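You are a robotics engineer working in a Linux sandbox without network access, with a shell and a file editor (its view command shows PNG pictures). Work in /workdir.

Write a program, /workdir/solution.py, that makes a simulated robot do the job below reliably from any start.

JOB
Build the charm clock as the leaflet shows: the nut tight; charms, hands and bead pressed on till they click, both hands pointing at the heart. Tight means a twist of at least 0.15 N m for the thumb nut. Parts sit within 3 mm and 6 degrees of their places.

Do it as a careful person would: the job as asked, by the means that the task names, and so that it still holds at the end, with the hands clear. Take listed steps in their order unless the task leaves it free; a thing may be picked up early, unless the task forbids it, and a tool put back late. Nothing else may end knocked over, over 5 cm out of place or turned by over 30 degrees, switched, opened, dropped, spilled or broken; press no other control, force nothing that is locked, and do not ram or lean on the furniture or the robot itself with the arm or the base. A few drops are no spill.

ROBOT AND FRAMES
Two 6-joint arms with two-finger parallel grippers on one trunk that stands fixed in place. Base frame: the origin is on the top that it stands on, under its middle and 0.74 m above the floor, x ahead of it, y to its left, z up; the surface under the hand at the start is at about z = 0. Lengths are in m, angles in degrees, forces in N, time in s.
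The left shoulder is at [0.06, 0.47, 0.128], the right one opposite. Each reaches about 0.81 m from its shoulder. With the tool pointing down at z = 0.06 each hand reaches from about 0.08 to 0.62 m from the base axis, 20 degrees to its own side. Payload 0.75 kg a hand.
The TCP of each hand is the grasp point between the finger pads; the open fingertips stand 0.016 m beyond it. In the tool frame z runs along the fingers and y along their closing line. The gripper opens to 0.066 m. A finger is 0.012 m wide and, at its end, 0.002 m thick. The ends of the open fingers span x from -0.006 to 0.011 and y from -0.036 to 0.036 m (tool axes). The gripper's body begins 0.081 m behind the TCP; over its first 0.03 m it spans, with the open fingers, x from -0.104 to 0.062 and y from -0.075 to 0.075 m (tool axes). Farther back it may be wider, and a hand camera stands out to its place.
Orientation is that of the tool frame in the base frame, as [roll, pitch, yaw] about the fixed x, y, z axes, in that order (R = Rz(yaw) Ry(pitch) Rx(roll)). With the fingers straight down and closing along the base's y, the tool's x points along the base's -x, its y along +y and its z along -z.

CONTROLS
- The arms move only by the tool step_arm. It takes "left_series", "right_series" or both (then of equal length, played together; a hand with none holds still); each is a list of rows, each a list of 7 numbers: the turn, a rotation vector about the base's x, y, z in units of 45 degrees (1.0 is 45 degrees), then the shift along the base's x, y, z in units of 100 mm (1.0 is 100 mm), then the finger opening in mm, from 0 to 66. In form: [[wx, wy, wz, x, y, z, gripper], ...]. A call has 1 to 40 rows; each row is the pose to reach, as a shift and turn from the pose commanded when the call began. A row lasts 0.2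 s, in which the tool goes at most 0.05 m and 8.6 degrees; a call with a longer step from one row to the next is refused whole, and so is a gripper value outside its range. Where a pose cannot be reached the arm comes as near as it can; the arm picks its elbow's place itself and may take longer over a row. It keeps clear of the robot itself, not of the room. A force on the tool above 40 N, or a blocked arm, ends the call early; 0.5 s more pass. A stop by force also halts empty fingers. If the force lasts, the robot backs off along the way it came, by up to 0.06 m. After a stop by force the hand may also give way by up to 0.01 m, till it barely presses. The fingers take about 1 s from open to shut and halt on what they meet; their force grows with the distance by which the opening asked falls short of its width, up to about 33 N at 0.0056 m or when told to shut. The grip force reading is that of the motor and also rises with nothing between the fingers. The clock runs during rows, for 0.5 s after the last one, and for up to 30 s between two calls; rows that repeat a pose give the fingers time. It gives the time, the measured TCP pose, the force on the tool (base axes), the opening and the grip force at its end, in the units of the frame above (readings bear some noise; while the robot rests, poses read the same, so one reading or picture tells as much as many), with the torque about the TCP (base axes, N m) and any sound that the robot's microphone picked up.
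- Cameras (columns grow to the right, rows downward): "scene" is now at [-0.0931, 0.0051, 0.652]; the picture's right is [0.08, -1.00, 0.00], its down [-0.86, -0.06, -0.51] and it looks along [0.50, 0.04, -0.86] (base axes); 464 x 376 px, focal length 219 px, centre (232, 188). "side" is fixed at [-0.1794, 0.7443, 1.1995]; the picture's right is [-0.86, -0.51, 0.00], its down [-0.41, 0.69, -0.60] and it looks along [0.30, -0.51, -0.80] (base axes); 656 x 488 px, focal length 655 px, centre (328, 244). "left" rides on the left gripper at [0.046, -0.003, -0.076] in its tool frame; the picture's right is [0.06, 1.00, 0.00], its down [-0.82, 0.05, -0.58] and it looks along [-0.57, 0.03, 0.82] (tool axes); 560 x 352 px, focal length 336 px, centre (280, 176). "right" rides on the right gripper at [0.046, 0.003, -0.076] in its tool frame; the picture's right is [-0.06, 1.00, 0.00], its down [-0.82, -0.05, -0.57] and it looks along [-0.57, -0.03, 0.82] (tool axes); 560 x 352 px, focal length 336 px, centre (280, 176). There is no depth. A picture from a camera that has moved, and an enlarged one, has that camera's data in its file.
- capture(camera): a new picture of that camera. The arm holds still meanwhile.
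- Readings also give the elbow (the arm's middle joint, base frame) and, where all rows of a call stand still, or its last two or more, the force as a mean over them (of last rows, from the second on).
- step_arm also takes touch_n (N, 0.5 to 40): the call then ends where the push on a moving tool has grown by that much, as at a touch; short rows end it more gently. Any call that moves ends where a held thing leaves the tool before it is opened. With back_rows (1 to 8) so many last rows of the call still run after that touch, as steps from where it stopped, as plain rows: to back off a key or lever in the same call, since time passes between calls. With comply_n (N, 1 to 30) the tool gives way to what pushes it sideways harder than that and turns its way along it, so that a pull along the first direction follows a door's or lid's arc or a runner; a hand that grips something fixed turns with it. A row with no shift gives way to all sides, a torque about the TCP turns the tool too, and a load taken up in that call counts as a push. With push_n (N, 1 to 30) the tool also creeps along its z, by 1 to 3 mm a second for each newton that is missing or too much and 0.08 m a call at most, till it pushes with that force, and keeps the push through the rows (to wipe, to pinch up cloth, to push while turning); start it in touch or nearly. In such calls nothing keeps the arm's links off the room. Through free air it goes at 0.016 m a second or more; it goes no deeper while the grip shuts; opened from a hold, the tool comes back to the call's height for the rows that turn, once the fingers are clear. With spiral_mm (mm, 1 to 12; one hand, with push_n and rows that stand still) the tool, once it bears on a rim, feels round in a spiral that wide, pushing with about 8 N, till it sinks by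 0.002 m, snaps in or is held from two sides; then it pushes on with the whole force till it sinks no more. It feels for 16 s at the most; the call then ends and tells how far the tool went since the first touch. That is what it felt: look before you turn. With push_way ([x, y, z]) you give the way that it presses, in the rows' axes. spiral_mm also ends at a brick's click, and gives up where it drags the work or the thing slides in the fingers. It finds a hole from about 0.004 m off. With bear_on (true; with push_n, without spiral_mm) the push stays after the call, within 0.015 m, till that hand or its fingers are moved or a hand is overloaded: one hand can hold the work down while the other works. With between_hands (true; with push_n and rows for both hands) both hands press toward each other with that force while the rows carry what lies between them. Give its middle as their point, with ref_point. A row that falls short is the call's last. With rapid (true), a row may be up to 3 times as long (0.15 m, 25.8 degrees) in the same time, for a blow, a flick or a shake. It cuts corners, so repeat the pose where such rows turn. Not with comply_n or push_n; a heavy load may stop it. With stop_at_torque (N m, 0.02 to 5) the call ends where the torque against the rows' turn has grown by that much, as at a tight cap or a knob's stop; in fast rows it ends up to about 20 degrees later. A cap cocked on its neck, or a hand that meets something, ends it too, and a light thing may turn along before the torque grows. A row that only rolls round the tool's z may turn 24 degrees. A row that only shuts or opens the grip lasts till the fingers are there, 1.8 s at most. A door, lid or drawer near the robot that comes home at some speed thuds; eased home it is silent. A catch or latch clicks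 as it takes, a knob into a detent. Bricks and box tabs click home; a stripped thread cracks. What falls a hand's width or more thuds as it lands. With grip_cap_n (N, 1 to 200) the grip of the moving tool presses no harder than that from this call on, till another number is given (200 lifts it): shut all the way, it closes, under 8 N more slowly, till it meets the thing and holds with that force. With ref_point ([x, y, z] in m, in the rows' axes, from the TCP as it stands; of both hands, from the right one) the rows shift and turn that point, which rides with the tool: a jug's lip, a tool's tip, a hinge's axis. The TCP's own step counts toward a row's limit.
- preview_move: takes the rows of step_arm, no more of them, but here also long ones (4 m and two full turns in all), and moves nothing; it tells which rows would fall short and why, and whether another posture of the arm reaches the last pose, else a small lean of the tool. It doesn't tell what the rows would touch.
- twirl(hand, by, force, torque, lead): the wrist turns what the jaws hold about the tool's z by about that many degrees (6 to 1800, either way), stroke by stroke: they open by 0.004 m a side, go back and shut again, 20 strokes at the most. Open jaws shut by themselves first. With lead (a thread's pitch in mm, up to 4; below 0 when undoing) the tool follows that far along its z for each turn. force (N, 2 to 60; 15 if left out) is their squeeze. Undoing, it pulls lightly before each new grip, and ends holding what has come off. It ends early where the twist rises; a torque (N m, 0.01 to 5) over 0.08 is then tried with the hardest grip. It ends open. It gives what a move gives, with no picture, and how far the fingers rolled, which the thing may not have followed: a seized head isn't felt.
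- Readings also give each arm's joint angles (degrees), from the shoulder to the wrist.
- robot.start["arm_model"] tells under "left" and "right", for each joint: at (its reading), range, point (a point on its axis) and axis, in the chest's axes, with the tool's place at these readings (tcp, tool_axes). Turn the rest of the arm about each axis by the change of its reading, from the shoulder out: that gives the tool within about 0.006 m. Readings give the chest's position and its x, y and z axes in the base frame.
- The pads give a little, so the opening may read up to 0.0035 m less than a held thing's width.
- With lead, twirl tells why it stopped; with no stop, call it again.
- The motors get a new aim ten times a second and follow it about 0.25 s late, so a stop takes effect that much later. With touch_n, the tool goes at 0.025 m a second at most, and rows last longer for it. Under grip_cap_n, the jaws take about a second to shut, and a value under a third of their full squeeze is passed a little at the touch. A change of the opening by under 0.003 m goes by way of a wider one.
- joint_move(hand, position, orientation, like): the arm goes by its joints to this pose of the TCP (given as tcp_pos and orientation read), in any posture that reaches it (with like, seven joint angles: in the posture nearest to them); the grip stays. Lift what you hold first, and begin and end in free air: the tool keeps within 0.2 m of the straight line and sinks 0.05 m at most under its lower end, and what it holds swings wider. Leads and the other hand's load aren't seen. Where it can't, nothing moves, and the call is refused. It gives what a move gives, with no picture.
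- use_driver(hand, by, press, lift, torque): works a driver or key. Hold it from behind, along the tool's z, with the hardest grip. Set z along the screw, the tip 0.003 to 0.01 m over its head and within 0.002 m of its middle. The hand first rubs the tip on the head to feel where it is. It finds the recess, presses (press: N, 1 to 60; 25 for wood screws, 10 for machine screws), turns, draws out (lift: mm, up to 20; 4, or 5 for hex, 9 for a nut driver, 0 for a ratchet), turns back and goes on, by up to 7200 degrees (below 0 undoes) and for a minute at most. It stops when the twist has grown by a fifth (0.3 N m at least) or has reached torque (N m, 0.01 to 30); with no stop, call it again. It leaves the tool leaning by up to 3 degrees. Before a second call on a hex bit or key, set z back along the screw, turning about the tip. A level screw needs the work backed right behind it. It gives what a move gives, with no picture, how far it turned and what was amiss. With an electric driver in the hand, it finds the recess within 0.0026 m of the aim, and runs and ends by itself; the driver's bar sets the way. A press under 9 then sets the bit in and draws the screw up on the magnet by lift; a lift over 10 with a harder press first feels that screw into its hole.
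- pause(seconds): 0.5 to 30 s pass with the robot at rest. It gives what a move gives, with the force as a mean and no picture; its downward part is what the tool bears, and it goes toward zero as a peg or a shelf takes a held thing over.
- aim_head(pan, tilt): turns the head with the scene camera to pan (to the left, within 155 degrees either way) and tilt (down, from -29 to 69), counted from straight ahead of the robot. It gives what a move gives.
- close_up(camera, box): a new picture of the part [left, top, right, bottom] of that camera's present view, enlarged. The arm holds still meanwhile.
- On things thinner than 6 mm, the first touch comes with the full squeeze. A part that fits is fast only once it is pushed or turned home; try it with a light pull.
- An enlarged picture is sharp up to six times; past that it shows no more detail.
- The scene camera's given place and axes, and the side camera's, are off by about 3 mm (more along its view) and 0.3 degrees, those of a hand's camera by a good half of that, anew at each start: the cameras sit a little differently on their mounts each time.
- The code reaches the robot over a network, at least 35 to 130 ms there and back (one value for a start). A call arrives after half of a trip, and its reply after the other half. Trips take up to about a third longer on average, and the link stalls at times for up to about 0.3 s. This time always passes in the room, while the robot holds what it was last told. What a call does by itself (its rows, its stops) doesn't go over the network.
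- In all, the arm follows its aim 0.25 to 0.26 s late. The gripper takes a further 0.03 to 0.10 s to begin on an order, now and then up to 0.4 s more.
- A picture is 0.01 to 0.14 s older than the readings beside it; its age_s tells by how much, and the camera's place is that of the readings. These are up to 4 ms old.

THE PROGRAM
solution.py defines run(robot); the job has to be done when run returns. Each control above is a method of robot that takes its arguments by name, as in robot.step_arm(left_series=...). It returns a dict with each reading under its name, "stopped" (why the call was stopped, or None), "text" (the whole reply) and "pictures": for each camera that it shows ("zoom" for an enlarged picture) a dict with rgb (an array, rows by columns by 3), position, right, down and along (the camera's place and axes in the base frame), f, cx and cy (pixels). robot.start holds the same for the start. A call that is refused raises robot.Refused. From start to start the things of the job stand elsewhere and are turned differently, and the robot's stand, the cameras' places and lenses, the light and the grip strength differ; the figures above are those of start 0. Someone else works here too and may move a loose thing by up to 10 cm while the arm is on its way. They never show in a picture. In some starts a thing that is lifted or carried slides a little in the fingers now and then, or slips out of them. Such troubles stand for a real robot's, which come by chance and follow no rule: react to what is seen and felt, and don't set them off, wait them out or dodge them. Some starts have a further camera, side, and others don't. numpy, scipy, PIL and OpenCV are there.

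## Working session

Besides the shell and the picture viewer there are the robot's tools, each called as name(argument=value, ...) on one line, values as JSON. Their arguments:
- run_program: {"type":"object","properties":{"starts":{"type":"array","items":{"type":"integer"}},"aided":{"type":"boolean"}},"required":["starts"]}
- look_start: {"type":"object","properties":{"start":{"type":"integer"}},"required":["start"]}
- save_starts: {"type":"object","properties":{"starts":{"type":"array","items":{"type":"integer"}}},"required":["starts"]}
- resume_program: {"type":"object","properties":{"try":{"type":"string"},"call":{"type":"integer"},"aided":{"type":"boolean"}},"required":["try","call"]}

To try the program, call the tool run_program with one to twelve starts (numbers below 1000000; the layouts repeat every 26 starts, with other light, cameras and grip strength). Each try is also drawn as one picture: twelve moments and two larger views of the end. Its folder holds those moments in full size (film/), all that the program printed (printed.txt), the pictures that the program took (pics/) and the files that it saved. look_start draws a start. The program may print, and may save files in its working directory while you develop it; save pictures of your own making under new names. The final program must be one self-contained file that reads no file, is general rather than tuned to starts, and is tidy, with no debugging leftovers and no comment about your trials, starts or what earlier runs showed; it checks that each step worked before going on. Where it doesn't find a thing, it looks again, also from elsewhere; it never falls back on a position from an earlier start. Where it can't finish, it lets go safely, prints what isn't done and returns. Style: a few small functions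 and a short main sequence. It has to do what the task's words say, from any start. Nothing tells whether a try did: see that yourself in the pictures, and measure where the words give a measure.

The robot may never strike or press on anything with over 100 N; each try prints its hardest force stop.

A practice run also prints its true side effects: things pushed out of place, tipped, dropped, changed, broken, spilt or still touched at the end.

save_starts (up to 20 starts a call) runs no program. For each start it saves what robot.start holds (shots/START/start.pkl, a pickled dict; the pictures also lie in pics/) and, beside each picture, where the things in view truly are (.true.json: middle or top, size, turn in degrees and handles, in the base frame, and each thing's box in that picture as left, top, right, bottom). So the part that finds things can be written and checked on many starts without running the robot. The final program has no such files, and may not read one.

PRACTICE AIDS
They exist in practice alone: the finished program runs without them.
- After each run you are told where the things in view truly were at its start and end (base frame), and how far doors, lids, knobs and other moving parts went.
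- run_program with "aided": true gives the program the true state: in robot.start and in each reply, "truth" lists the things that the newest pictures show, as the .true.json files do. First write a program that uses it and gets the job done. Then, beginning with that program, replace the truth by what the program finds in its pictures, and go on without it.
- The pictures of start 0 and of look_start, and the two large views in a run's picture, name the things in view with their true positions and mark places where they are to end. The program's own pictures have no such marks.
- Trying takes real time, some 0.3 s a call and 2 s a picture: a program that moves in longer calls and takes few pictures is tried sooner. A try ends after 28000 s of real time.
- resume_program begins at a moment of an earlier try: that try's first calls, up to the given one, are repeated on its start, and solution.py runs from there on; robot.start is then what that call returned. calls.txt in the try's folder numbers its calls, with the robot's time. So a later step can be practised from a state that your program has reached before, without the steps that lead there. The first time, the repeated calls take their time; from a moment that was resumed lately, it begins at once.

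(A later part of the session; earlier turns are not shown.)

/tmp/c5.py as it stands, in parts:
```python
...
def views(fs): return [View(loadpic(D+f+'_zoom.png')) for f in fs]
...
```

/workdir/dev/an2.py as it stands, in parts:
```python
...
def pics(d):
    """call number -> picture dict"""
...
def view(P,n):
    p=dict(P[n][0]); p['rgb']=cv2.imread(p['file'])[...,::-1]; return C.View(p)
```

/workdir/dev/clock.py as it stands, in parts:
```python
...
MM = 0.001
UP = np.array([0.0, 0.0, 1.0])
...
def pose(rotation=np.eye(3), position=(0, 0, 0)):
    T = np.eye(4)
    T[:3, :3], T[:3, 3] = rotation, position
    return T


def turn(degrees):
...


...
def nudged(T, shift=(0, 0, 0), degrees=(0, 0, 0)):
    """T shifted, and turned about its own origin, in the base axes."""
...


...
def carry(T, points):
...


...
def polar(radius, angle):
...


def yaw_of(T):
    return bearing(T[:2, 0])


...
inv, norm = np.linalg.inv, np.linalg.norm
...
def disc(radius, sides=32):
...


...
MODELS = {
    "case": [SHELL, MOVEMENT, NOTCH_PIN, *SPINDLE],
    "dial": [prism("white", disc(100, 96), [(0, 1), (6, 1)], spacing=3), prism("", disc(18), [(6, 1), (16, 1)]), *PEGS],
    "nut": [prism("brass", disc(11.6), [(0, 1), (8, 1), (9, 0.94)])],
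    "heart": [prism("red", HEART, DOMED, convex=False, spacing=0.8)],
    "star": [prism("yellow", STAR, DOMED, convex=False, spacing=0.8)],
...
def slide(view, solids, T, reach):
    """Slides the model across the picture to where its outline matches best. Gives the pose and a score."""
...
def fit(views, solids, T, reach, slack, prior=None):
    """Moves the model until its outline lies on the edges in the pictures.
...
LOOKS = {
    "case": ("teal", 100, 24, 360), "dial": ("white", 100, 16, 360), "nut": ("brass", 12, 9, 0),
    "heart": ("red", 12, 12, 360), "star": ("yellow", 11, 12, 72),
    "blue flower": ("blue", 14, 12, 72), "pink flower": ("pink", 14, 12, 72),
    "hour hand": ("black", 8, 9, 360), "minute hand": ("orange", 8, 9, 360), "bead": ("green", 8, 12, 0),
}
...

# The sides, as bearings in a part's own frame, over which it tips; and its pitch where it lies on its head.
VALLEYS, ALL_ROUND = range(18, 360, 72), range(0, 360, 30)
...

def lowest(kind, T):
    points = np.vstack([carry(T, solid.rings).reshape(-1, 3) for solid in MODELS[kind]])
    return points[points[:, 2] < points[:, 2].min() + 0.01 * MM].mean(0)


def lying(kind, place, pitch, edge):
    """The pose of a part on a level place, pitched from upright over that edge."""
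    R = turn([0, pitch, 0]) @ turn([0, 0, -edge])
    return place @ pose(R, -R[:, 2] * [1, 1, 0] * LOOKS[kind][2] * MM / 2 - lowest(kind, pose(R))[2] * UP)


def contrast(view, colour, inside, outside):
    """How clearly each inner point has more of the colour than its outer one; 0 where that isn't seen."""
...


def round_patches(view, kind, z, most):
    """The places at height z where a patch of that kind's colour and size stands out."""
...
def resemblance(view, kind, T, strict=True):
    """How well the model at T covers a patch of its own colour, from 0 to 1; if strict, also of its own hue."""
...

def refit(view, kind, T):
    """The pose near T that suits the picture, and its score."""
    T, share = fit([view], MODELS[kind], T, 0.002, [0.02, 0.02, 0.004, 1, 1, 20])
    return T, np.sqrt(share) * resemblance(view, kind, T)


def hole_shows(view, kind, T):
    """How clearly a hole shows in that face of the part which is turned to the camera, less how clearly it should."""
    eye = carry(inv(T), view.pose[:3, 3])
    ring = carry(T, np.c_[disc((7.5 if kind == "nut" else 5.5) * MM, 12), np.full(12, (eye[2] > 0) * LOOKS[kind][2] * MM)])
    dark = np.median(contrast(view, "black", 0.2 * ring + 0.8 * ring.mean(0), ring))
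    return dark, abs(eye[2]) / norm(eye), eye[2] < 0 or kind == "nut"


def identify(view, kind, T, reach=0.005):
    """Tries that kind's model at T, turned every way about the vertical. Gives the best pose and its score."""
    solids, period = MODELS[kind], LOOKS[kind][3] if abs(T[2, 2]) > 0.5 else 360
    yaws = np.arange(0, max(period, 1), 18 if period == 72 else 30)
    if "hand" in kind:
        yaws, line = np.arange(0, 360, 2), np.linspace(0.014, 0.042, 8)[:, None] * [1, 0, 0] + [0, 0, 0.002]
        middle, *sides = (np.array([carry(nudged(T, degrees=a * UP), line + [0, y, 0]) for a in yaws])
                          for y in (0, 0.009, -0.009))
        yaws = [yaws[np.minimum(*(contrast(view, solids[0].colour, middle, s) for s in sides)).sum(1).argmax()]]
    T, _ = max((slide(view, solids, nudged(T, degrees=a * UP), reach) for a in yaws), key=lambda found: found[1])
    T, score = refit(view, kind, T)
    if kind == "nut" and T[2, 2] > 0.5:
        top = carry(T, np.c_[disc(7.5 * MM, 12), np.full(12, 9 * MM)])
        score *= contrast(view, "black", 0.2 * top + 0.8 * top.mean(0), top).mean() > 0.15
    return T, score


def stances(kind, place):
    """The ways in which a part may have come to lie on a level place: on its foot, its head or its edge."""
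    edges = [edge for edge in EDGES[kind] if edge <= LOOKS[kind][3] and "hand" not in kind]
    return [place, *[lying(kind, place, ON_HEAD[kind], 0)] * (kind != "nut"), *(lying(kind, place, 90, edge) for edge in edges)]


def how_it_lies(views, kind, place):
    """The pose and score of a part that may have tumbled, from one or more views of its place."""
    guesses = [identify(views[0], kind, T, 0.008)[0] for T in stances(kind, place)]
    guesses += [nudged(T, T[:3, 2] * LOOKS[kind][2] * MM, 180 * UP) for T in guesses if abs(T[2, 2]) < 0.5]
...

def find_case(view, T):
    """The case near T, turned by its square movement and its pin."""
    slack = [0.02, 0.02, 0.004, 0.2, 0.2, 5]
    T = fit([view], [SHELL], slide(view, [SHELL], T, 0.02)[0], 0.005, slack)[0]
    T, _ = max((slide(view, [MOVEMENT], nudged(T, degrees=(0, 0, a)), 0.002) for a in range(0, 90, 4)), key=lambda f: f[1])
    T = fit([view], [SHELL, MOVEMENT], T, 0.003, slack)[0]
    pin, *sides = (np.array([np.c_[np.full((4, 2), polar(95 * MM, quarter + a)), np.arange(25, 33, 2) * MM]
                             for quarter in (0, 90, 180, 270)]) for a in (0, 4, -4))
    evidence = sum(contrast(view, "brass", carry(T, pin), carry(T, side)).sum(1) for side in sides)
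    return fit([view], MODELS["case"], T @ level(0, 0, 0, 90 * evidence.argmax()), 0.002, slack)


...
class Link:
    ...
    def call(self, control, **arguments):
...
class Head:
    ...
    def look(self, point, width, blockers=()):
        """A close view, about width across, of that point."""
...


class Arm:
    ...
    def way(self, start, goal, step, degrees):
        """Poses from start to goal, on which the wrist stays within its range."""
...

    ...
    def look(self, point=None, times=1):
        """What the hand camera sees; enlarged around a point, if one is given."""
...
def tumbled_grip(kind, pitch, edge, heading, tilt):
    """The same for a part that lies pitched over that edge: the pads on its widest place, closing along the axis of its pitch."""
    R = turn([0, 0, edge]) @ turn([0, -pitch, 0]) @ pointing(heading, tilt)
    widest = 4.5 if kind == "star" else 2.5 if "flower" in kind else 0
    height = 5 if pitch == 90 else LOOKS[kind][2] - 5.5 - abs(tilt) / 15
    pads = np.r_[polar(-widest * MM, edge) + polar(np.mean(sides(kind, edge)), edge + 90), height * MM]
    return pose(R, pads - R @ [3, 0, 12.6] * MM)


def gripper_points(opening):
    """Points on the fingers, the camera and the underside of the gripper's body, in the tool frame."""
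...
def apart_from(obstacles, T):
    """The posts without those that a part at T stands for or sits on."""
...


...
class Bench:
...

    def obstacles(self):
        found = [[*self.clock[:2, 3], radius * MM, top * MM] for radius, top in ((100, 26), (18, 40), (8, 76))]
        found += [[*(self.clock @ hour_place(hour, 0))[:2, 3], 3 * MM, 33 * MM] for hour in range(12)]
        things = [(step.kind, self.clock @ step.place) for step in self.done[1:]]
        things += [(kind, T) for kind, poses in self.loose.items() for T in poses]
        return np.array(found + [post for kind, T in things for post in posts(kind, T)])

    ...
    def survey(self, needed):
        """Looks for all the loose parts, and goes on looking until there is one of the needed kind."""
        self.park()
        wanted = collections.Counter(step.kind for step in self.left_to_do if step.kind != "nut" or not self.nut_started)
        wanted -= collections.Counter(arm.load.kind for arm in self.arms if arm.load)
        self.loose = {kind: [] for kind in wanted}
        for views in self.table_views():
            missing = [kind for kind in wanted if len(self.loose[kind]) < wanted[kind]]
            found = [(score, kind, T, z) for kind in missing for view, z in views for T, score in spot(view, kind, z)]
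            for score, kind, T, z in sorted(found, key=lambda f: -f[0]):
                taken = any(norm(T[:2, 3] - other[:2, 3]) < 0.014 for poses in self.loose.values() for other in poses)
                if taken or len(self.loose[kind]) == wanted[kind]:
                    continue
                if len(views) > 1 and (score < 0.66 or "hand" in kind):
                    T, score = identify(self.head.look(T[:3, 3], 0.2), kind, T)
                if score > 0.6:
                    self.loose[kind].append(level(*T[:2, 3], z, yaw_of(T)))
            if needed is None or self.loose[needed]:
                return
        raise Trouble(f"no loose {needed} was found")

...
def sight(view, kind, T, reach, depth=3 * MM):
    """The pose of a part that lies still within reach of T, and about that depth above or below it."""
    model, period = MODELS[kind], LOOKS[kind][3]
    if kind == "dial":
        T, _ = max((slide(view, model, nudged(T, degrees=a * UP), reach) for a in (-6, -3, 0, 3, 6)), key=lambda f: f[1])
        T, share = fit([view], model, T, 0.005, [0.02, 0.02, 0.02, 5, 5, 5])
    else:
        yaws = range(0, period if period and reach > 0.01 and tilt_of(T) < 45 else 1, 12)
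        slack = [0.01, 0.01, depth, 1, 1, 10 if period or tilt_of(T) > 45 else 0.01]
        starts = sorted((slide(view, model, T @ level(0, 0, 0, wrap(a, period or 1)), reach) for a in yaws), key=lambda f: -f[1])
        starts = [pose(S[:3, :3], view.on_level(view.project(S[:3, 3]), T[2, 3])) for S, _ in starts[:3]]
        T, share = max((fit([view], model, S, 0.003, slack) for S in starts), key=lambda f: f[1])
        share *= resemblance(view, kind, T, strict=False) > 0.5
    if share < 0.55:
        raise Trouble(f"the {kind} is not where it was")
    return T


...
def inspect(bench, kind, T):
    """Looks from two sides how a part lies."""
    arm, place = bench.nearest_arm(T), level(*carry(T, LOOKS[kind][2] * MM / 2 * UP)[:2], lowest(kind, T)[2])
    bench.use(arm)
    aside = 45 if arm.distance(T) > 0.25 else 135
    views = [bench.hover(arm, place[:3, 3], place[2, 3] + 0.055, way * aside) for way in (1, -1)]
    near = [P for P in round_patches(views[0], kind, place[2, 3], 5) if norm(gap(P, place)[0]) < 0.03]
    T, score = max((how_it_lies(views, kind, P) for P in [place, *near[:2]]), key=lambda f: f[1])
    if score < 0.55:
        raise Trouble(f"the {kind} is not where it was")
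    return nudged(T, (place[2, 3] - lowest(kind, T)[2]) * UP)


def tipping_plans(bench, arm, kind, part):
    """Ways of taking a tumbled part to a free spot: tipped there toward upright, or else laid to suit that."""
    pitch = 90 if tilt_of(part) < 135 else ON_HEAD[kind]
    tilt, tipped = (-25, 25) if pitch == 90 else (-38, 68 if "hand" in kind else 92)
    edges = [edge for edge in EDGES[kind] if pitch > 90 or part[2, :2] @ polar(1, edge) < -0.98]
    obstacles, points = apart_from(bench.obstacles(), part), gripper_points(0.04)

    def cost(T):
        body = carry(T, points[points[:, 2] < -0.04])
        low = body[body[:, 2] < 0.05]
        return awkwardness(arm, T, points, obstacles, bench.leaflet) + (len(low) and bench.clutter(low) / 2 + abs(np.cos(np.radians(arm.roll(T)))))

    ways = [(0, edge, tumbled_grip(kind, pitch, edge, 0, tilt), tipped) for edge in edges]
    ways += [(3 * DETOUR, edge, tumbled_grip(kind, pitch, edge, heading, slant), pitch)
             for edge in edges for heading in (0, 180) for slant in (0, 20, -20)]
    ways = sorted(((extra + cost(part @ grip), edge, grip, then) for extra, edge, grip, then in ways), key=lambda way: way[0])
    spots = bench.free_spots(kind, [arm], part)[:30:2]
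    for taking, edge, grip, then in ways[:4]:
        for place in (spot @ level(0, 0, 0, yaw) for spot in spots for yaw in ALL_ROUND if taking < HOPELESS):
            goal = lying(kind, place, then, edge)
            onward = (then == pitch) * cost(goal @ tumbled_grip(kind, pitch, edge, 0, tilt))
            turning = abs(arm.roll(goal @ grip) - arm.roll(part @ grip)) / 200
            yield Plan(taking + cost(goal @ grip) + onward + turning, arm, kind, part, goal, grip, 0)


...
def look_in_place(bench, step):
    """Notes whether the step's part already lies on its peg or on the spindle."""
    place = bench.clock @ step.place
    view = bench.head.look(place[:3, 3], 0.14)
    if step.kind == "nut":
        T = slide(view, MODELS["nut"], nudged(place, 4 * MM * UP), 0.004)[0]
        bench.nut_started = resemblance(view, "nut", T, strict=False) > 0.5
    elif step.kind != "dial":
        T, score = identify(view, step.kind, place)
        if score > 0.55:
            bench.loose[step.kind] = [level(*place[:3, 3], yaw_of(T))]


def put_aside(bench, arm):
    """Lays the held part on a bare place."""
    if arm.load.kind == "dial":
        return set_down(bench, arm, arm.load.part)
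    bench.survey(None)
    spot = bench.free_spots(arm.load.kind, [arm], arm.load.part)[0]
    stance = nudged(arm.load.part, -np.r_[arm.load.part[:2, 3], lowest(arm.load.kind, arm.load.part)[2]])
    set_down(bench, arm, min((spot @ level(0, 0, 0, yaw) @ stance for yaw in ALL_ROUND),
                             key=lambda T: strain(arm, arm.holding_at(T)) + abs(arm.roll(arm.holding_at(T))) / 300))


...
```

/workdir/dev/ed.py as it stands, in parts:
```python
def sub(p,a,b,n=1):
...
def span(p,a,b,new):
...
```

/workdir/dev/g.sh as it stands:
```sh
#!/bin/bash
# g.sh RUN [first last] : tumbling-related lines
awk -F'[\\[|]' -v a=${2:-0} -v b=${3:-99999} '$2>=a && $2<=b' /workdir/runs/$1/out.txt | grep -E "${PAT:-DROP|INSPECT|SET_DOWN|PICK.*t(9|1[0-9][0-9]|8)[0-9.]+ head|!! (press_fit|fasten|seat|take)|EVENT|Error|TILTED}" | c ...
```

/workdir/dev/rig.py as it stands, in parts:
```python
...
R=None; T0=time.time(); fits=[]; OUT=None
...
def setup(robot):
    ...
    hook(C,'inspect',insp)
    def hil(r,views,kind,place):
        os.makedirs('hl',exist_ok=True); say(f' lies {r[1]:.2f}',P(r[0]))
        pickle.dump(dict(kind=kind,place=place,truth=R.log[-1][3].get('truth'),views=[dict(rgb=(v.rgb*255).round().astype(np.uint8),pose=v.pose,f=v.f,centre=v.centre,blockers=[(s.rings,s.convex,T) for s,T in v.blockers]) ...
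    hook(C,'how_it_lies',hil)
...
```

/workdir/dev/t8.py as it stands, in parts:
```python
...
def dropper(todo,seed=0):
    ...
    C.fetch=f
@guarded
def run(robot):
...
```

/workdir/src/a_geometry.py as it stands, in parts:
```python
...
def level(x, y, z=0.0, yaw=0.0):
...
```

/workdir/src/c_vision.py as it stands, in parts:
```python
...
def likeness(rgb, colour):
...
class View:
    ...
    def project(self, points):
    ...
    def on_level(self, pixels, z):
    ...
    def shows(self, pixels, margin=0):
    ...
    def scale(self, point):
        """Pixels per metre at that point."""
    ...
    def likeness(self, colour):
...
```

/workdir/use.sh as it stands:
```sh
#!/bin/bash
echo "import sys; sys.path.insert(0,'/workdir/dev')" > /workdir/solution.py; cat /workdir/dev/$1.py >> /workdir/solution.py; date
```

```bash
cd /workdir && awk -F'[\\[|]' '$2>=66 && $2<=73' runs/040_start0/out.txt | cut -c1-150 | tail -12; python3 - <<'E'
from dev.an2 import *
import subprocess
P=pics('/workdir/runs/040_start0')
fs=[P[73][0]['file'],P[408][0]['file']]
best=[]
for n in P:
    if 884<=n<=955 and 'file' in P[n][0]:
        v=view(P,n); u=v.project(np.array([.294,.2,.007]))
        if v.shows(u,25): best.append((v.scale(np.array([.294,.2,.007])),n,u.round(),P[n][2].get('camera')))
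best.sort(key=lambda b:-b[0]); print(best[:6])
fs+=[P[b[1]][0]['file'] for b in ([b for b in best if b[3]=='left'][0],[b for b in best if b[3]=='scene'][0])]
subprocess.run(['python3','mont.py','m.png','2','1',*fs])
E
```

```text
[66|45s] PICK nut left cost 10.2 at [113.0 130.9   0.0] y6.9 t0.0 heading -158 tilt 32 spin 15
[67|57s]    l cmd[ -24.2 -419.0 -138.1]60° got[ -26.3 -412.9 -142.8] z155.3 F[-2.7  3.3  0.1] Tz-0.01 w65.7 
[68|57s]  clock [330.7   8.3   1.4] y0.2 t0.0 d [-4.6  3.9  1.4] lean [ 2.0 -0.9  0.0] share 0.99
[69|63s]    l cmd[-197.4   76.8 -101.5]105° got[-198.1   74.6  -93.2] z62.2 F[-0.3 -1.0  0.7] Tz0.04 w36.6 
[70|63s]  sight nut [109.7 143.4  -7.5] y6.9 t0.7 d [-3.3 12.5 -7.5] share 1.00
[71|64s]    l cmd[ -7.5  12.1 -30.6]3° got[ -5.9  10.7 -29.4] z32.6 F[ 0.0 -1.1  0.6] Tz0.07 w36.6 
[72|65s]    l cmd[-1.5  1.4 -4.1]0° got[-1.2  1.8 -4.1] z28.5 F[-0.5 -0.7  1.9] Tz0.06 w36.6 
[73|65s] !! sight the nut is not where it was
[73|65s] !! pick_up the nut is not where it was
[73|65s] !! fasten_nut the nut is not where it was
[73|65s] TAKE_STOCK clicks 0 done 1
[(np.float64(2042.2798006641146), 934, array([198., 170.]), 'scene'), (np.float64(2042.2798006641146), 937, array([251., 206.]), 'scene'), (np.float64(1735.803014423729), 895, array([222., 168.]), 'scene'), (np.float64(1735.803014423729), 904, array([222., 168.]), 'scene'), (np.float64(1694.1761167769853), 915, array([233., 163.]), 'scene'), (np.float64(1118.2004976545886), 931, array([231., 201.]), 'scene')]
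```

View /workdir/m.png

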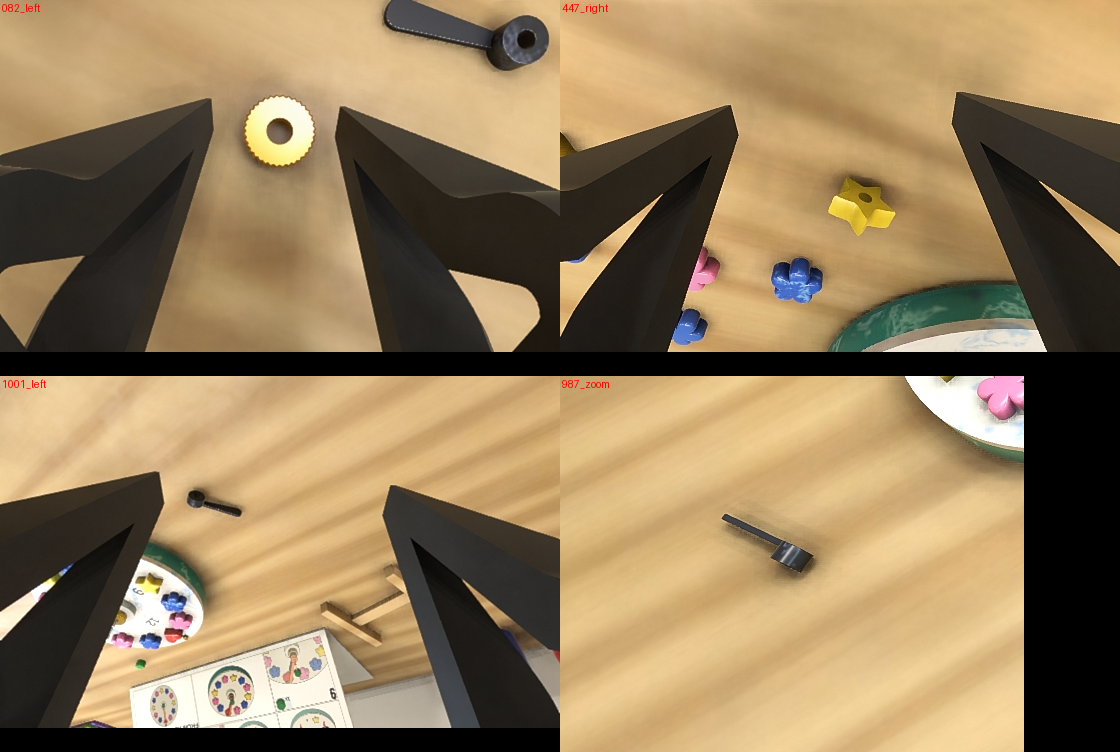

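```bash
cd /workdir && python3 - <<'E'
from dev.an2 import *
P=pics('/workdir/runs/040_start0'); v=view(P,73)
T=C.level(*v.on_level(np.array([279.,131]),0.002)[:2],-0.0075)
T,sh=C.fit([v],C.MODELS['nut'],T,0.003,[0.01,0.01,0.003,1,1,0.01]); print(T[:3,3],sh,C.resemblance(v,'nut',T,strict=False))
L=v.likeness('brass'); print(L[131,230:330:4]); print(L[85:180:4,279]); print(v.rgb[131,236:270:4]); print(v.rgb[131,300:324:4])
E
```

```text
[0.11 0.14 0.  ] 0.65625 0.41029676258992803
[0.65 0.62 0.61 0.74 1.36 1.21 1.1  1.01 0.91 0.81 0.41 0.36 0.33 0.33 0.5  1.04 0.38 0.32 0.28 0.28 0.3  0.73 0.55 0.54 0.52]
[0.6  0.58 0.57 0.47 0.25 0.25 0.27 0.28 0.58 1.72 0.62 0.34 0.31 0.34 0.4  0.87 1.04 1.13 1.23 1.34 1.87 0.72 0.65 0.66]
[[0.56 0.47 0.35]
 [0.5  0.41 0.31]
 [0.54 0.39 0.15]
 [0.99 0.94 0.53]
 [0.99 0.95 0.56]
 [0.99 0.97 0.61]
 [0.99 0.98 0.64]
 [1.   0.98 0.69]
 [0.49 0.39 0.29]]
[[0.99 0.99 0.87]
 [0.99 0.99 0.88]
 [0.99 0.99 0.88]
 [0.93 0.88 0.76]
 [0.67 0.55 0.42]
 [0.65 0.54 0.42]]
```

```bash
cd /workdir && python3 - <<'E'
import sys; sys.path.insert(0,'dev')
from ed import *
d='src/d_finding.py'
span(d,'# The sides, as bearings','def lowest','''# The sides, as bearings in a part's own frame, on which it stands on edge; and its pitch where it lies on its head.
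VALLEYS, ALL_ROUND, BLADE_EDGES = range(18, 360, 72), range(0, 360, 30), (86.5, 273.5)
EDGES = {"nut": ALL_ROUND, "bead": ALL_ROUND, "heart": (0, 135, 225), "star": VALLEYS, "blue flower": VALLEYS,
         "pink flower": VALLEYS, "hour hand": BLADE_EDGES, "minute hand": BLADE_EDGES}
ON_HEAD = {**dict.fromkeys(EDGES, 180), "hour hand": 171.7, "minute hand": 174.5}


''')
sub(d,'''def lying(kind''','''def middle(kind, T):
    return carry(T, LOOKS[kind][2] * MM / 2 * UP)


def lying(kind''')
sub(d,'''    R = turn([0, pitch, 0]) @ turn([0, 0, -edge])
    return place @ pose(R, -R[:, 2] * [1, 1, 0] * LOOKS[kind][2] * MM / 2 - lowest(kind, pose(R))[2] * UP)
''','''    T = pose(turn([0, pitch, 0]) @ turn([0, 0, -edge]))
    return place @ nudged(T, -np.r_[middle(kind, T)[:2], lowest(kind, T)[2]])


def place_of(kind, T):
    """The level place under a part."""
    return level(*middle(kind, T)[:2], lowest(kind, T)[2], yaw_of(T))
''')
span(d,'def refit','def find_case','''def refit(view, kind, T):
    """The pose near T that suits the picture, and its score."""
    T, share = fit([view], MODELS[kind], T, 0.002, [0.02, 0.02, 0.004, 1, 1, 20])
    return T, np.sqrt(share) * resemblance(view, kind, T)


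def hole_darkness(view, kind, T):
    """How dark the middle is of that face of the part which is turned to the camera."""
    face = LOOKS[kind][2] * (carry(inv(T), view.pose[:3, 3])[2] > 0)
    ring = carry(T, np.c_[disc(7.5 if kind == "nut" else 5.5, 12), np.full(12, face)] * MM)
    return contrast(view, "black", 0.2 * ring + 0.8 * ring.mean(0), ring).mean()


def identify(view, kind, place, reach=0.005, pitch=0, edge=0):
    """Tries that kind's model on a level place, turned every way. Gives the best pose and its score."""
    solids, period = MODELS[kind], 360 if pitch == 90 else LOOKS[kind][3]
    yaws = np.arange(0, max(period, 1), 2 if "hand" in kind else 18 if period == 72 else 30)
    stance = lying(kind, np.eye(4), pitch, edge)
    poses = [place @ level(0, 0, 0, yaw) @ stance for yaw in yaws]
    if "hand" in kind:
        blades = np.array([carry(T, np.linspace([14, 0, 2], [42, 0, 2], 8) * MM) for T in poses])
        aside = np.array([np.cross(UP, T[:3, 0]) * 9 * MM for T in poses])[:, None]
        clear = np.minimum(*(contrast(view, solids[0].colour, blades, blades + way * aside) for way in (1, -1)))
        poses = [poses[clear.sum(1).argmax()]]
    T, score = refit(view, kind, max((slide(view, solids, T, reach) for T in poses), key=lambda f: f[1])[0])
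    return T, score * (kind != "nut" or pitch or hole_darkness(view, kind, T) > 0.15) ** 0 if False else (T, score)


def how_it_lies(views, kind, place):
    """The pose and score of a part that may lie on its foot, its head or its edge, from views of its place."""
    stances = [(0, 0), (ON_HEAD[kind], 0), *((90, edge) for edge in EDGES[kind] if edge <= LOOKS[kind][3])]
    guesses = [identify(views[0], kind, place, 0.008, *stance)[0] for stance in stances]
    if "hand" not in kind:
        guesses += [nudged(T, 2 * (middle(kind, T) - T[:3, 3]), 180 * UP) for T in guesses[2:]]
    found = []
    for T in guesses[:1] + guesses[1 + (kind == "nut"):]:
        scores = []
        for view in views:
            T, score = refit(view, kind, slide(view, MODELS[kind], T, 0.008)[0])
            eye = carry(inv(T), view.pose[:3, 3])
            misfit = abs(np.clip(2 * hole_darkness(view, kind, T), 0, 1) - (eye[2] < 0 or kind == "nut"))
            scores.append(score - ("hand" not in kind) * misfit * min(abs(eye[2]) / norm(eye), 0.5) / 2)
        found.append((T, np.mean(scores)))
    return max(found, key=lambda f: f[1])


def recognise(view, kind, place, tumbled):
    """The exact place of a part and its score; only one that may have tumbled is tried in every stance."""
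    T, score = identify(view, kind, place)
    score *= kind != "nut" or hole_darkness(view, kind, T) > 0.15
    if tumbled and score < 0.66:
        T, score = how_it_lies([view], kind, place)
    return level(*middle(kind, T)[:2], place[2, 3], yaw_of(T)), score


def spot(view, kind, z, tumbled):
    """The small parts of that kind that lie at height z in the picture, with their scores."""
    found = [recognise(view, kind, place, tumbled) for place in round_patches(view, kind, z, 7)
             if "hand" in kind or resemblance(view, kind, place)]
    return [(place, score) for place, score in found if score > 0.4]


''')
sub(d,'''    T, score = refit(view, kind, max((slide(view, solids, T, reach) for T in poses), key=lambda f: f[1])[0])
    return T, score * (kind != "nut" or pitch or hole_darkness(view, kind, T) > 0.15) ** 0 if False else (T, score)
''','''    return refit(view, kind, max((slide(view, solids, T, reach) for T in poses), key=lambda f: f[1])[0])
''')
g='src/g_bench.py'
sub(g,'''            found = [(score, kind, T, z) for kind in missing for view, z in views for T, score in spot(view, kind, z)]
            for score, kind, T, z in sorted(''','''            found = [(score, kind, T) for kind in missing for view, z in views
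                     for T, score in spot(view, kind, z, kind in self.tumbled)]
            for score, kind, T in sorted(''')
sub(g,'T, score = identify(self.head.look(T[:3, 3], 0.2), kind, T)','T, score = recognise(self.head.look(T[:3, 3], 0.2), kind, T, kind in self.tumbled)')
sub(g,'self.loose[kind].append(level(*T[:2, 3], z, yaw_of(T)))','self.loose[kind].append(T)')
sub(g,'def obstacles(self):','def obstacles(self, but=None):')
sub(g,'in self.loose.items() for T in poses]','in self.loose.items() for T in poses if T is not but]')
h='src/h_steps.py'
sub(h,"level(*carry(T, LOOKS[kind][2] * MM / 2 * UP)[:2], lowest(kind, T)[2])","place_of(kind, T)")
sub(h,'''    edges = [edge for edge in EDGES[kind] if pitch > 90 or part[2, :2] @ polar(1, edge) < -0.98]
    obstacles, points = apart_from(bench.obstacles(), part), gripper_points(0.04)
''','''    edges = [edge for edge in EDGES[kind] if pitch > 90 or part[2, :2] @ polar(1, edge) < -0.98]
    edges = [0] if pitch > 90 and "hand" in kind else edges
    obstacles, points = bench.obstacles(but=part), gripper_points(0.04)
''')
sub(h,"share *= resemblance(view, kind, T, strict=False) > 0.5","share *= resemblance(view, kind, T, strict=False) > (0.5 if reach > 0.01 else 0.25)")
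f='src/f_planning.py'
sub(f,"    height = 5 if pitch == 90 else LOOKS[kind][2] - 5.5 - abs(tilt) / 15\n","    height = LOOKS[kind][2] - 5.5 - abs(tilt) / 15 if pitch > 90 else 10 if \"hand\" in kind else 5\n")
m='src/i_main.py'
sub(m,'''        T, score = identify(view, step.kind, place)
        if score > 0.55:
            bench.loose[step.kind] = [level(*place[:3, 3], yaw_of(T))]''','''        T, score = identify(view, step.kind, place)
        if score > 0.55:
            bench.loose[step.kind] = [level(*place[:3, 3], yaw_of(T))]''')
sub(m,"    stance = nudged(arm.load.part, -np.r_[arm.load.part[:2, 3], lowest(arm.load.kind, arm.load.part)[2]])\n","    stance = inv(place_of(arm.load.kind, arm.load.part)) @ arm.load.part\n")
sub('dev/rig.py',"    def hil(r,views,kind,place):\n","    def hil(r,views,kind,place):\n        if len(views)<2: return\n")
E
python3 dev/build.py && grep -n "middle" dev/clock.py | cut -c1-110 | head -20; python3 - <<'E'
from dev.an2 import *
import time
P=pics('/workdir/runs/040_start0')
for n in (895,904,915,931,934):
    v=view(P,n); t=time.time(); print(n,[(T[:2,3]*1000,round(s,2)) for T,s in C.spot(v,'hour hand',0,True)],round(time.time()-t,1))
v=view(P,934); T,s=C.how_it_lies([v],'hour hand',C.level(.285,.185)); print(T,s)
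E
```

```text
100:        self.middle = rings.mean((0, 1))
293:    solids = sorted(solids, key=lambda s: (round(s.rings[0, 0, 2], 4), -norm(s.middle - eye)))
419:def middle(kind, T):
426:    return place @ nudged(T, -np.r_[middle(kind, T)[:2], lowest(kind, T)[2]])
431:    return level(*middle(kind, T)[:2], lowest(kind, T)[2], yaw_of(T))
446:    middles = view.on_level(pixels, z + height * MM / 2)
448:    score = np.mean([contrast(view, colour, middles + way * inner, middles + way * outer)
451:    score *= np.all(np.abs(middles[..., :2] - [0.3, 0]) < [0.38, 0.7], -1)
453:    return [level(x, y, z) for x, y, _ in middles[peaks][np.argsort(-score[peaks])][:most]]
484:    """How dark the middle is of that face of the part which is turned to the camera."""
509:        guesses += [nudged(T, 2 * (middle(kind, T) - T[:3, 3]), 180 * UP) for T in guesses[2:]]
528:    return level(*middle(kind, T)[:2], place[2, 3], yaw_of(T)), score
570:    marks = [solid for solid in model if solid.middle[2] > 0.026]
585:    """The middle of the leaflet's foot, with x toward its back; None if there is none."""
1074:        on_clock = [pair for pair in clock if pair[0].middle[2] > 0.031]
895 [(array([284.04, 189.57]), np.float64(0.81))] 2.7
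904 [(array([284.08, 189.58]), np.float64(0.81))] 2.1
915 [(array([285.02, 190.64]), np.float64(0.8)), (array([254.78,  63.58]), np.float64(0.41)), (array([315.03, 208.07]), np.float64(0.41))] 2.5
931 [(array([282.41, 189.16]), np.float64(0.78)), (array([238.61,  47.12]), np.float64(0.53))] 2.3
934 [(array([281.21, 188.58]), np.float64(0.8))] 1.4
[[ 0.77 -0.06 -0.64  0.29]
 [ 0.64 -0.03  0.77  0.19]
 [-0.07 -1.    0.01  0.  ]
 [ 0.    0.    0.    1.  ]] 0.33809681259482677
```

```bash
cd /workdir && python3 - <<'E'
s=open('dev/t8.py').read()
i=s.index('@guarded')
open('dev/drop.py','w').write(s[:i])
open('dev/t8.py','w').write('''from drop import *
@guarded
def run(robot):
    C.STEPS[2:14]=[]
    dropper({'nut':[90,70],'hour hand':[90,80],'minute hand':[90,80],'bead':[90,70]},int(abs(robot.start['left_tcp_pos'][0])*1e4))
    C.run(robot)
''')
E
./use.sh t8
```

```text
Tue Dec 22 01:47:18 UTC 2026
```

run_program(starts=[0,3,8], aided=true)

```text
start 0: the program ran to its end; ended at 297 s after 269 calls; force stops 0; side effects: none; picture: runs/041_start0/film.png
truly, at the start (base frame, m): clock case middle [0.332, 0.007, 0.037], turned -88.0 degrees; clock dial middle [0.426, 0.399, 0.008], turned 109.0 degrees; thumb nut middle [0.11, 0.134, 0.005], turned 129.0 degrees; flower charm middle [0.274, -0.132, 0.006], turned -31.0 degrees; star charm middle [0.235, -0.249, 0.006], turned 113.0 degrees; flower charm middle [0.163, -0.308, 0.006], turned -154.0 degrees; heart charm middle [0.281, -0.312, 0.006], turned -57.0 degrees; flower charm middle [0.284, -0.19, 0.006], turned -45.0 degrees; flower charm middle [0.288, -0.255, 0.006], turned -20.0 degrees; star charm middle [0.364, -0.326, 0.006], turned 6.0 degrees; flower charm middle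 [0.29, -0.405, 0.006], turned 88.0 degrees; flower charm middle [0.344, -0.188, 0.006], turned -57.0 degrees; star charm middle [0.449, -0.269, 0.006], turned -176.0 degrees; flower charm middle [0.461, -0.342, 0.006], turned -176.0 degrees; flower charm middle [0.525, -0.309, 0.006], turned 111.0 degrees; hour hand middle [0.168, 0.091, 0.005], turned 10.0 degrees
truly, at the end (base frame, m): clock case middle [0.332, 0.007, 0.037], turned -88.0 degrees; clock dial middle [0.332, 0.007, 0.032], turned -88.0 degrees; thumb nut middle [0.211, 0.184, 0.005], turned -30.0 degrees; flower charm middle [0.274, -0.132, 0.006], turned -31.0 degrees; star charm middle [0.235, -0.249, 0.006], turned 113.0 degrees; flower charm middle [0.163, -0.308, 0.006], turned -154.0 degrees; heart charm middle [0.281, -0.312, 0.006], turned -57.0 degrees; flower charm middle [0.284, -0.19, 0.006], turned -45.0 degrees; flower charm middle [0.288, -0.255, 0.006], turned -20.0 degrees; star charm middle [0.364, -0.326, 0.006], turned 6.0 degrees; flower charm middle [0.29, -0.405, 0.006], turned 88.0 degrees; flower charm middle [0.344, -0.188, 0.006], turned -57.0 degrees; star charm middle [0.449, -0.269, 0.006], turned -176.0 degrees; flower charm middle [0.461, -0.342, 0.006], turned -176.0 degrees; flower charm middle [0.525, -0.309, 0.006], turned 111.0 degrees; hour hand middle [0.168, 0.091, 0.005], turned 10.0 degrees
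nut: dropped on purpose
nut: dropped on purpose
nut: the nut is not where it was
nut: the nut is not where it was
nut: the nut is not where it was
nut: the nut is not where it was
nut: the nut is not where it was
nut: the nut is not where it was
nut: the nut is not where it was
nut: the nut is not where it was
Not done: nut, hour hand, minute hand, bead

start 3: the program ran to its end; ended at 1636 s after 1221 calls; force stops 1, the hardest at 40 N; side effects: ck rest was pushed out of place; picture: runs/041_start3/film.png
truly, at the start (base frame, m): clock case middle [0.205, -0.023, 0.037], turned -88.0 degrees; clock dial middle [0.343, 0.289, 0.02], turned 6.0 degrees; thumb nut middle [0.111, 0.172, 0.005], turned -151.0 degrees; flower charm middle [0.178, -0.199, 0.006], turned -17.0 degrees; star charm middle [0.18, -0.258, 0.006], turned -157.0 degrees; flower charm middle [0.099, -0.242, 0.006], turned 112.0 degrees; heart charm middle [0.172, -0.396, 0.006], turned 118.0 degrees; flower charm middle [0.255, -0.183, 0.006], turned 55.0 degrees; flower charm middle [0.261, -0.25, 0.006], turned -23.0 degrees; star charm middle [0.235, -0.31, 0.006], turned 84.0 degrees; flower charm middle [0.254, -0.367, 0.006], turned -180.0 degrees; flower charm middle [0.398, -0.172, 0.006], turned 125.0 degrees; star charm middle [0.316, -0.249, 0.006], turned 166.0 degrees; flower charm middle [0.396, -0.307, 0.006], turned -155.0 degrees; flower charm middle [0.299, -0.331, 0.006], turned -85.0 degrees; hour hand middle [0.17, 0.193, 0.005], turned -8.0 degrees
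truly, at the end (base frame, m): clock case middle [0.222, -0.013, 0.037], turned -77.0 degrees; clock dial middle [0.222, -0.013, 0.032], turned -78.0 degrees; thumb nut middle [0.222, -0.013, 0.044], turned -74.0 degrees; flower charm middle [0.178, -0.199, 0.006], turned -17.0 degrees; star charm middle [0.18, -0.258, 0.006], turned -157.0 degrees; flower charm middle [0.099, -0.242, 0.006], turned 112.0 degrees; heart charm middle [0.172, -0.396, 0.006], turned 118.0 degrees; flower charm middle [0.258, -0.176, 0.006], turned 55.0 degrees; flower charm middle [0.257, -0.252, 0.006], turned -23.0 degrees; star charm middle [0.235, -0.31, 0.006], turned 84.0 degrees; flower charm middle [0.254, -0.367, 0.006], turned -180.0 degrees; flower charm middle [0.398, -0.172, 0.006], turned 125.0 degrees; star charm middle [0.316, -0.249, 0.006], turned 166.0 degrees; flower charm middle [0.396, -0.307, 0.006], turned -155.0 degrees; flower charm middle [0.299, -0.331, 0.006], turned -85.0 degrees; hour hand middle [0.241, -0.009, 0.055], turned -77.0 degrees
nut: dropped on purpose
nut: dropped on purpose
hour hand: dropped on purpose
hour hand: dropped on purpose
minute hand: dropped on purpose
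minute hand: dropped on purpose
minute hand: the minute hand is not where it was
minute hand: the minute hand is not where it was
bead: dropped on purpose
bead: the bead is not where it was
bead: the fingers did not get around the bead
bead: the bead is not where it was
bead: the fingers did not get around the bead
bead: the fingers did not get around the bead
bead: the bead is not where it was
bead: the bead is not where it was
bead: the bead is not where it was
bead: the bead is not where it was
Not done: bead

start 8: the program ran to its end; ended at 1173 s after 972 calls; force stops 0; side effects: none; picture: runs/041_start8/film.png
truly, at the start (base frame, m): clock case middle [0.437, 0.002, 0.037], turned 5.0 degrees; clock dial middle [0.218, 0.298, 0.013], turned 74.0 degrees; thumb nut middle [0.199, 0.062, 0.005], turned -160.0 degrees; flower charm middle [0.245, -0.024, 0.006], turned 64.0 degrees; star charm middle [0.202, -0.201, 0.006], turned -127.0 degrees; flower charm middle [0.286, -0.367, 0.006], turned -139.0 degrees; heart charm middle [0.19, -0.425, 0.006], turned -133.0 degrees; flower charm middle [0.279, -0.155, 0.006], turned 90.0 degrees; flower charm middle [0.368, -0.148, 0.006], turned -13.0 degrees; star charm middle [0.292, -0.272, 0.006], turned 24.0 degrees; flower charm middle [0.386, -0.387, 0.006], turned -96.0 degrees; flower charm middle [0.31, -0.206, 0.006], turned -109.0 degrees; star charm middle [0.504, -0.171, 0.006], turned 151.0 degrees; flower charm middle [0.416, -0.281, 0.006], turned -164.0 degrees; flower charm middle [0.351, -0.264, 0.006], turned 0.0 degrees; minute hand middle [0.317, 0.228, 0.004], turned -10.0 degrees
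truly, at the end (base frame, m): clock case middle [0.407, 0.04, 0.037], turned 1.0 degrees; clock dial middle [0.406, 0.041, 0.032], turned 2.0 degrees; thumb nut middle [0.407, 0.04, 0.044], turned -165.0 degrees; flower charm middle [0.245, -0.024, 0.006], turned 64.0 degrees; star charm middle [0.202, -0.201, 0.006], turned -127.0 degrees; flower charm middle [0.286, -0.367, 0.006], turned -139.0 degrees; heart charm middle [0.19, -0.425, 0.006], turned -133.0 degrees; flower charm middle [0.278, -0.157, 0.006], turned 90.0 degrees; flower charm middle [0.368, -0.148, 0.006], turned -13.0 degrees; star charm middle [0.292, -0.272, 0.006], turned 24.0 degrees; flower charm middle [0.386, -0.387, 0.006], turned -96.0 degrees; flower charm middle [0.309, -0.206, 0.006], turned -109.0 degrees; star charm middle [0.504, -0.171, 0.006], turned 151.0 degrees; flower charm middle [0.416, -0.281, 0.006], turned -164.0 degrees; flower charm middle [0.351, -0.264, 0.006], turned 0.0 degrees; minute hand middle [0.405, 0.071, 0.064], turned 2.0 degrees
nut: the nut is not where it was
nut: the nut is not where it was
hour hand: dropped on purpose
hour hand: the hour hand is not where it was
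minute hand: dropped on purpose
minute hand: the minute hand is not between the fingers
bead: dropped on purpose
bead: the bead is not where it was
bead: the bead is not where it was
bead: the bead is not where it was
bead: the bead is not where it was
bead: the bead is not where it was
bead: the bead is not where it was
bead: the bead is not where it was
bead: the bead is not where it was
bead: the bead is not where it was
Not done: bead
```

```bash
cd /workdir && export PAT='DROP|INSPECT|SET_DOWN|!! (sight|inspect|get_a|pick_up|set_d|travel)|EVENT|Error|TILTED'; for s in 0 3 8; do echo == $s; dev/g.sh 041_start$s | cut -c1-125| awk '{k=$2 $3 $4; if(k!=p)print; p=k}' | head -48; done
```

```text
== 0
[94|82s] DROP nut 90 [195.2 179.8  97.3] y-86.8 t122.5
[95|83s] EVENT thud None
[99|88s] TILTED thumb nut [0.174, 0.159, 0.005] 180
[113|104s] INSPECT nut [171.9 161.0   0.2] y-40.8 t1.1 [('thumb nut', 144.0, 180)]
[130|129s] DROP nut 70 [234.3 191.5  62.2] y118.1 t103.5
[135|137s] TILTED thumb nut [0.211, 0.184, 0.005] 180
[149|152s] !! inspect the nut is not where it was
== 3
[92|78s] DROP nut 90 [240.1 233.7  96.6] y-145.0 t124.4
[93|80s] EVENT thud None
[97|85s] TILTED thumb nut [0.131, 0.218, 0.011] 90
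[111|105s] INSPECT nut [128.1 221.6  11.6] y-62.6 t88.3 [('thumb nut', 17.0, 90)]
[123|120s] SET_DOWN nut [273.4 299.0   4.9] y30.0 t25.0
[138|143s] INSPECT nut [277.5 290.0   0.3] y61.0 t1.3 [('thumb nut', -175.0, 0)]
[154|164s] DROP nut 70 [347.1 344.1  63.2] y176.7 t102.8
[173|188s] INSPECT nut [356.0 352.0   0.2] y-7.2 t1.1 [('thumb nut', -23.0, 0)]
[329|373s] DROP hour hand 90 [396.5  60.0  86.7] y65.8 t121.5
[334|380s] TILTED hour hand [0.357, -0.011, 0.003] 171
[348|411s] INSPECT hour hand [370.0  -0.8  10.1] y-139.2 t171.2 [('hour hand', -50.0, 171)]
[363|432s] SET_DOWN hour hand [375.0 349.4  10.1] y-90.0 t171.7
[382|457s] INSPECT hour hand [375.9 345.2  10.1] y-93.2 t171.0 [('hour hand', -4.0, 171)]
[393|476s] SET_DOWN hour hand [447.9 396.4  42.7] y60.0 t68.0
[409|503s] INSPECT hour hand [443.5 363.2  -0.0] y62.1 t2.0 [('hour hand', -30.0, 0)]
[425|526s] DROP hour hand 80 [382.1 346.0  80.0] y-111.5 t111.8
[444|564s] INSPECT hour hand [365.2 290.8  -0.1] y-127.3 t1.3 [('hour hand', 142.0, 0)]
[494|617s] DROP minute hand 90 [163.2 205.5  97.6] y19.1 t122.1
[512|642s] INSPECT minute hand [117.3 185.0   9.6] y14.3 t175.4 []
[523|656s] SET_DOWN minute hand [450.0 279.2  64.9] y-90.0 t68.0
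[535|682s] INSPECT minute hand [445.4 304.3   0.0] y-92.1 t0.7 []
[558|706s] DROP minute hand 80 [403.5 380.2  98.2] y151.9 t111.4
[576|730s] INSPECT minute hand [412.5 429.4  11.0] y124.0 t172.7 []
[587|743s] SET_DOWN minute hand [450.0 279.2  64.9] y-90.0 t68.0
[599|768s] !! inspect the minute hand is not where it was
[615|789s] INSPECT minute hand [427.9 296.7   9.8] y-33.4 t174.2 []
[627|801s] SET_DOWN minute hand [225.4 250.0   9.7] y-0.0 t174.5
[641|818s] INSPECT minute hand [228.6 247.7   9.8] y0.7 t173.7 []
[652|835s] SET_DOWN minute hand [400.0 354.2  64.9] y-90.0 t68.0
[663|859s] !! inspect the minute hand is not where it was
[679|880s] INSPECT minute hand [431.2 368.8   8.2] y-144.4 t91.3 []
[689|893s] SET_DOWN minute hand [151.0 201.6   3.4] y153.2 t25.0
[703|917s] INSPECT minute hand [141.4 200.3   0.8] y168.0 t1.9 []
[782|1031s] DROP bead 90 [ 395.3 -106.0   98.9] y79.7 t121.0
[784|1034s] EVENT thud None
[800|1051s] INSPECT bead [ 303.6 -251.1    8.0] y148.0 t88.5 [('star charm', 166.0, 0)]
[819|1073s] SET_DOWN bead [ 450.0 -352.5    3.4] y90.0 t25.0
[832|1099s] INSPECT bead [ 456.0 -360.5   12.0] y-82.3 t180.0 []
[845|1120s] !! sight the bead is not where it was
[845|1120s] !! pick_up the bead is not where it was
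[861|1142s] INSPECT bead [ 455.7 -360.4   12.0] y-161.0 t179.6 []
[885|1172s] !! pick_up the fingers did not get around the bead
[901|1192s] INSPECT bead [ 455.5 -360.1   12.0] y178.8 t179.6 []
[911|1223s] EVENT None stopped in row 2 (right hand): the force on the tool passed its limit at 40 N (the readings are from a
[914|1224s] !! sight the bead is not where it was
[914|1224s] !! pick_up the bead is not where it was
[930|1243s] INSPECT bead [ 455.5 -360.1   12.0] y-156.2 t179.8 []
[955|1272s] !! pick_up the fingers did not get around the bead
== 8
[77|64s] !! sight the nut is not where it was
[77|64s] !! pick_up the nut is not where it was
[96|87s] INSPECT nut [203.6  59.8   0.3] y27.7 t1.3 [('thumb nut', -160.0, 0)]
[108|96s] !! sight the nut is not where it was
[108|96s] !! pick_up the nut is not where it was
[127|120s] INSPECT nut [203.0  59.3   0.0] y-14.4 t0.2 [('thumb nut', -160.0, 0)]
[283|305s] DROP hour hand 90 [157.0 170.5  95.6] y-160.8 t122.3
[288|314s] TILTED hour hand [0.199, 0.171, 0.003] 171
[302|340s] INSPECT hour hand [221.1 168.5  10.0] y-174.6 t172.2 [('hour hand', -88.0, 171)]
[313|357s] SET_DOWN hour hand [425.0 374.4  10.1] y-90.0 t171.7
[328|378s] INSPECT hour hand [429.4 372.4  10.1] y-92.8 t171.7 [('hour hand', -7.0, 171)]
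[339|396s] SET_DOWN hour hand [220.8  75.0  42.7] y0.0 t68.0
[351|418s] !! inspect the hour hand is not where it was
[368|457s] INSPECT hour hand [209.1  92.1  -0.1] y-58.1 t1.8 [('hour hand', -154.0, 0)]
[425|517s] DROP minute hand 90 [342.4 356.9  99.8] y71.0 t122.2
[443|544s] INSPECT minute hand [408.3 394.4   8.0] y88.1 t89.4 []
[460|566s] !! pick_up the minute hand is not between the fingers
[479|590s] INSPECT minute hand [435.6 389.8  -0.1] y68.7 t0.9 []
[534|648s] DROP bead 90 [ 395.3 -178.5   91.4] y72.9 t121.6
[551|668s] INSPECT bead [ 312.9 -161.1    0.3] y-32.1 t2.5 [('flower charm', 90.0, 0)]
[563|680s] !! sight the bead is not where it was
[563|680s] !! pick_up the bead is not where it was
[579|697s] INSPECT bead [ 319.6 -160.5    0.2] y24.3 t1.7 []
[588|705s] !! sight the bead is not where it was
[588|705s] !! pick_up the bead is not where it was
[604|720s] INSPECT bead [ 320.5 -161.0    0.2] y-10.5 t1.7 []
[613|727s] !! sight the bead is not where it was
[613|727s] !! pick_up the bead is not where it was
[629|743s] INSPECT bead [ 313.0 -167.6    8.2] y-75.4 t91.2 []
[638|756s] !! sight the bead is not where it was
[638|756s] !! pick_up the bead is not where it was
[654|774s] INSPECT bead [ 314.2 -160.5    0.3] y-14.8 t2.0 []
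[662|783s] !! sight the bead is not where it was
[662|783s] !! pick_up the bead is not where it was
[678|799s] INSPECT bead [ 312.9 -167.6    8.1] y-65.6 t90.8 []
[700|822s] SET_DOWN bead [ 251.3 -227.2    3.4] y120.0 t25.0
[716|843s] INSPECT bead [ 245.6 -218.1   12.1] y-59.7 t179.5 []
[725|859s] SET_DOWN bead [ 194.0 -100.0    8.3] y-0.0 t92.0
[741|884s] INSPECT bead [198.5 -87.3   8.1] y178.9 t90.5 []
[754|902s] SET_DOWN bead [ 172.5 -150.0    3.4] y0.0 t25.0
[772|927s] INSPECT bead [ 175.0 -138.3   12.1] y173.4 t179.3 []
[796|956s] SET_DOWN bead [180.2 -78.0   8.3] y150.0 t92.0
[810|977s] INSPECT bead [161.0 -64.0   8.1] y153.3 t90.9 []
[820|995s] SET_DOWN bead [172.5   0.0   3.4] y0.0 t25.0
[832|1016s] INSPECT bead [172.2   9.8  12.0] y176.8 t179.8 []
[851|1043s] SET_DOWN bead [219.0 150.0   8.3] y90.0 t92.0
[868|1068s] INSPECT bead [224.6 139.7   8.1] y-168.3 t90.7 []
[882|1088s] !! sight the bead is not where it was
```

```bash
cd /workdir && cat > dev/show.py <<'E'
import sys; sys.path.insert(0,'/workdir')
from dev.an2 import *
# show.py cols size RUN:call[:x,y,z[:mm]] ...
cols,size=int(sys.argv[1]),int(sys.argv[2]); ims=[]; cache={}
for a in sys.argv[3:]:
    r,n,*rest=a.split(':'); P=cache.setdefault(r,None) or pics('/workdir/runs/'+r); cache[r]=P
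    n=max(k for k in P if k<=int(n)); im=cv2.imread(P[n][0]['file'])
    if rest:
        v=view(P,n); p=np.array([float(x) for x in rest[0].split(',')])/1000; u=v.project(p); h=(float(rest[1]) if len(rest)>1 else 40)/1000*v.scale(p)
        k=size/(2*h); im=cv2.warpAffine(im,np.array([[k,0,size/2-k*u[0]],[0,k,size/2-k*u[1]]]),(size,size),flags=cv2.INTER_CUBIC)
    else: im=cv2.resize(im,(size,size*im.shape[0]//im.shape[1]),interpolation=cv2.INTER_AREA); im=cv2.copyMakeBorder(im,0,max(0,int(size*0.82)-im.shape[0]),0,0,0)[:int(size*0.82)]
    cv2.putText(im,f'{r[-3:]}:{n}',(3,14),0,0.5,(255,0,255),1); ims.append(im)
H=max(i.shape[0] for i in ims); ims=[cv2.copyMakeBorder(i,0,H-i.shape[0],0,0,0) for i in ims]
ims+=[0*ims[0]]*(-len(ims)%cols)
cv2.imwrite('/workdir/m.png',np.vstack([np.hstack(ims[i:i+cols]) for i in range(0,len(ims),cols)]))
E
a=041_start0; b=041_start3; c=041_start8
python3 dev/show.py 5 220 $a:149:211,184,5 $c:77:203,60,5 $b:800:303,-251,8 $b:832:456,-360,8 $b:845:456,-360,8  $c:551:313,-161,6 $c:563:313,-161,6 $c:678:313,-164,6 $c:716:245,-218,6 $c:741:198,-87,8 $c:772:175,-138,6 $c:810:161,-64,8 $c:832:172,10,6 $c:868:224,140,8 $c:882:224,140,8
```

```text
(no output)
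```

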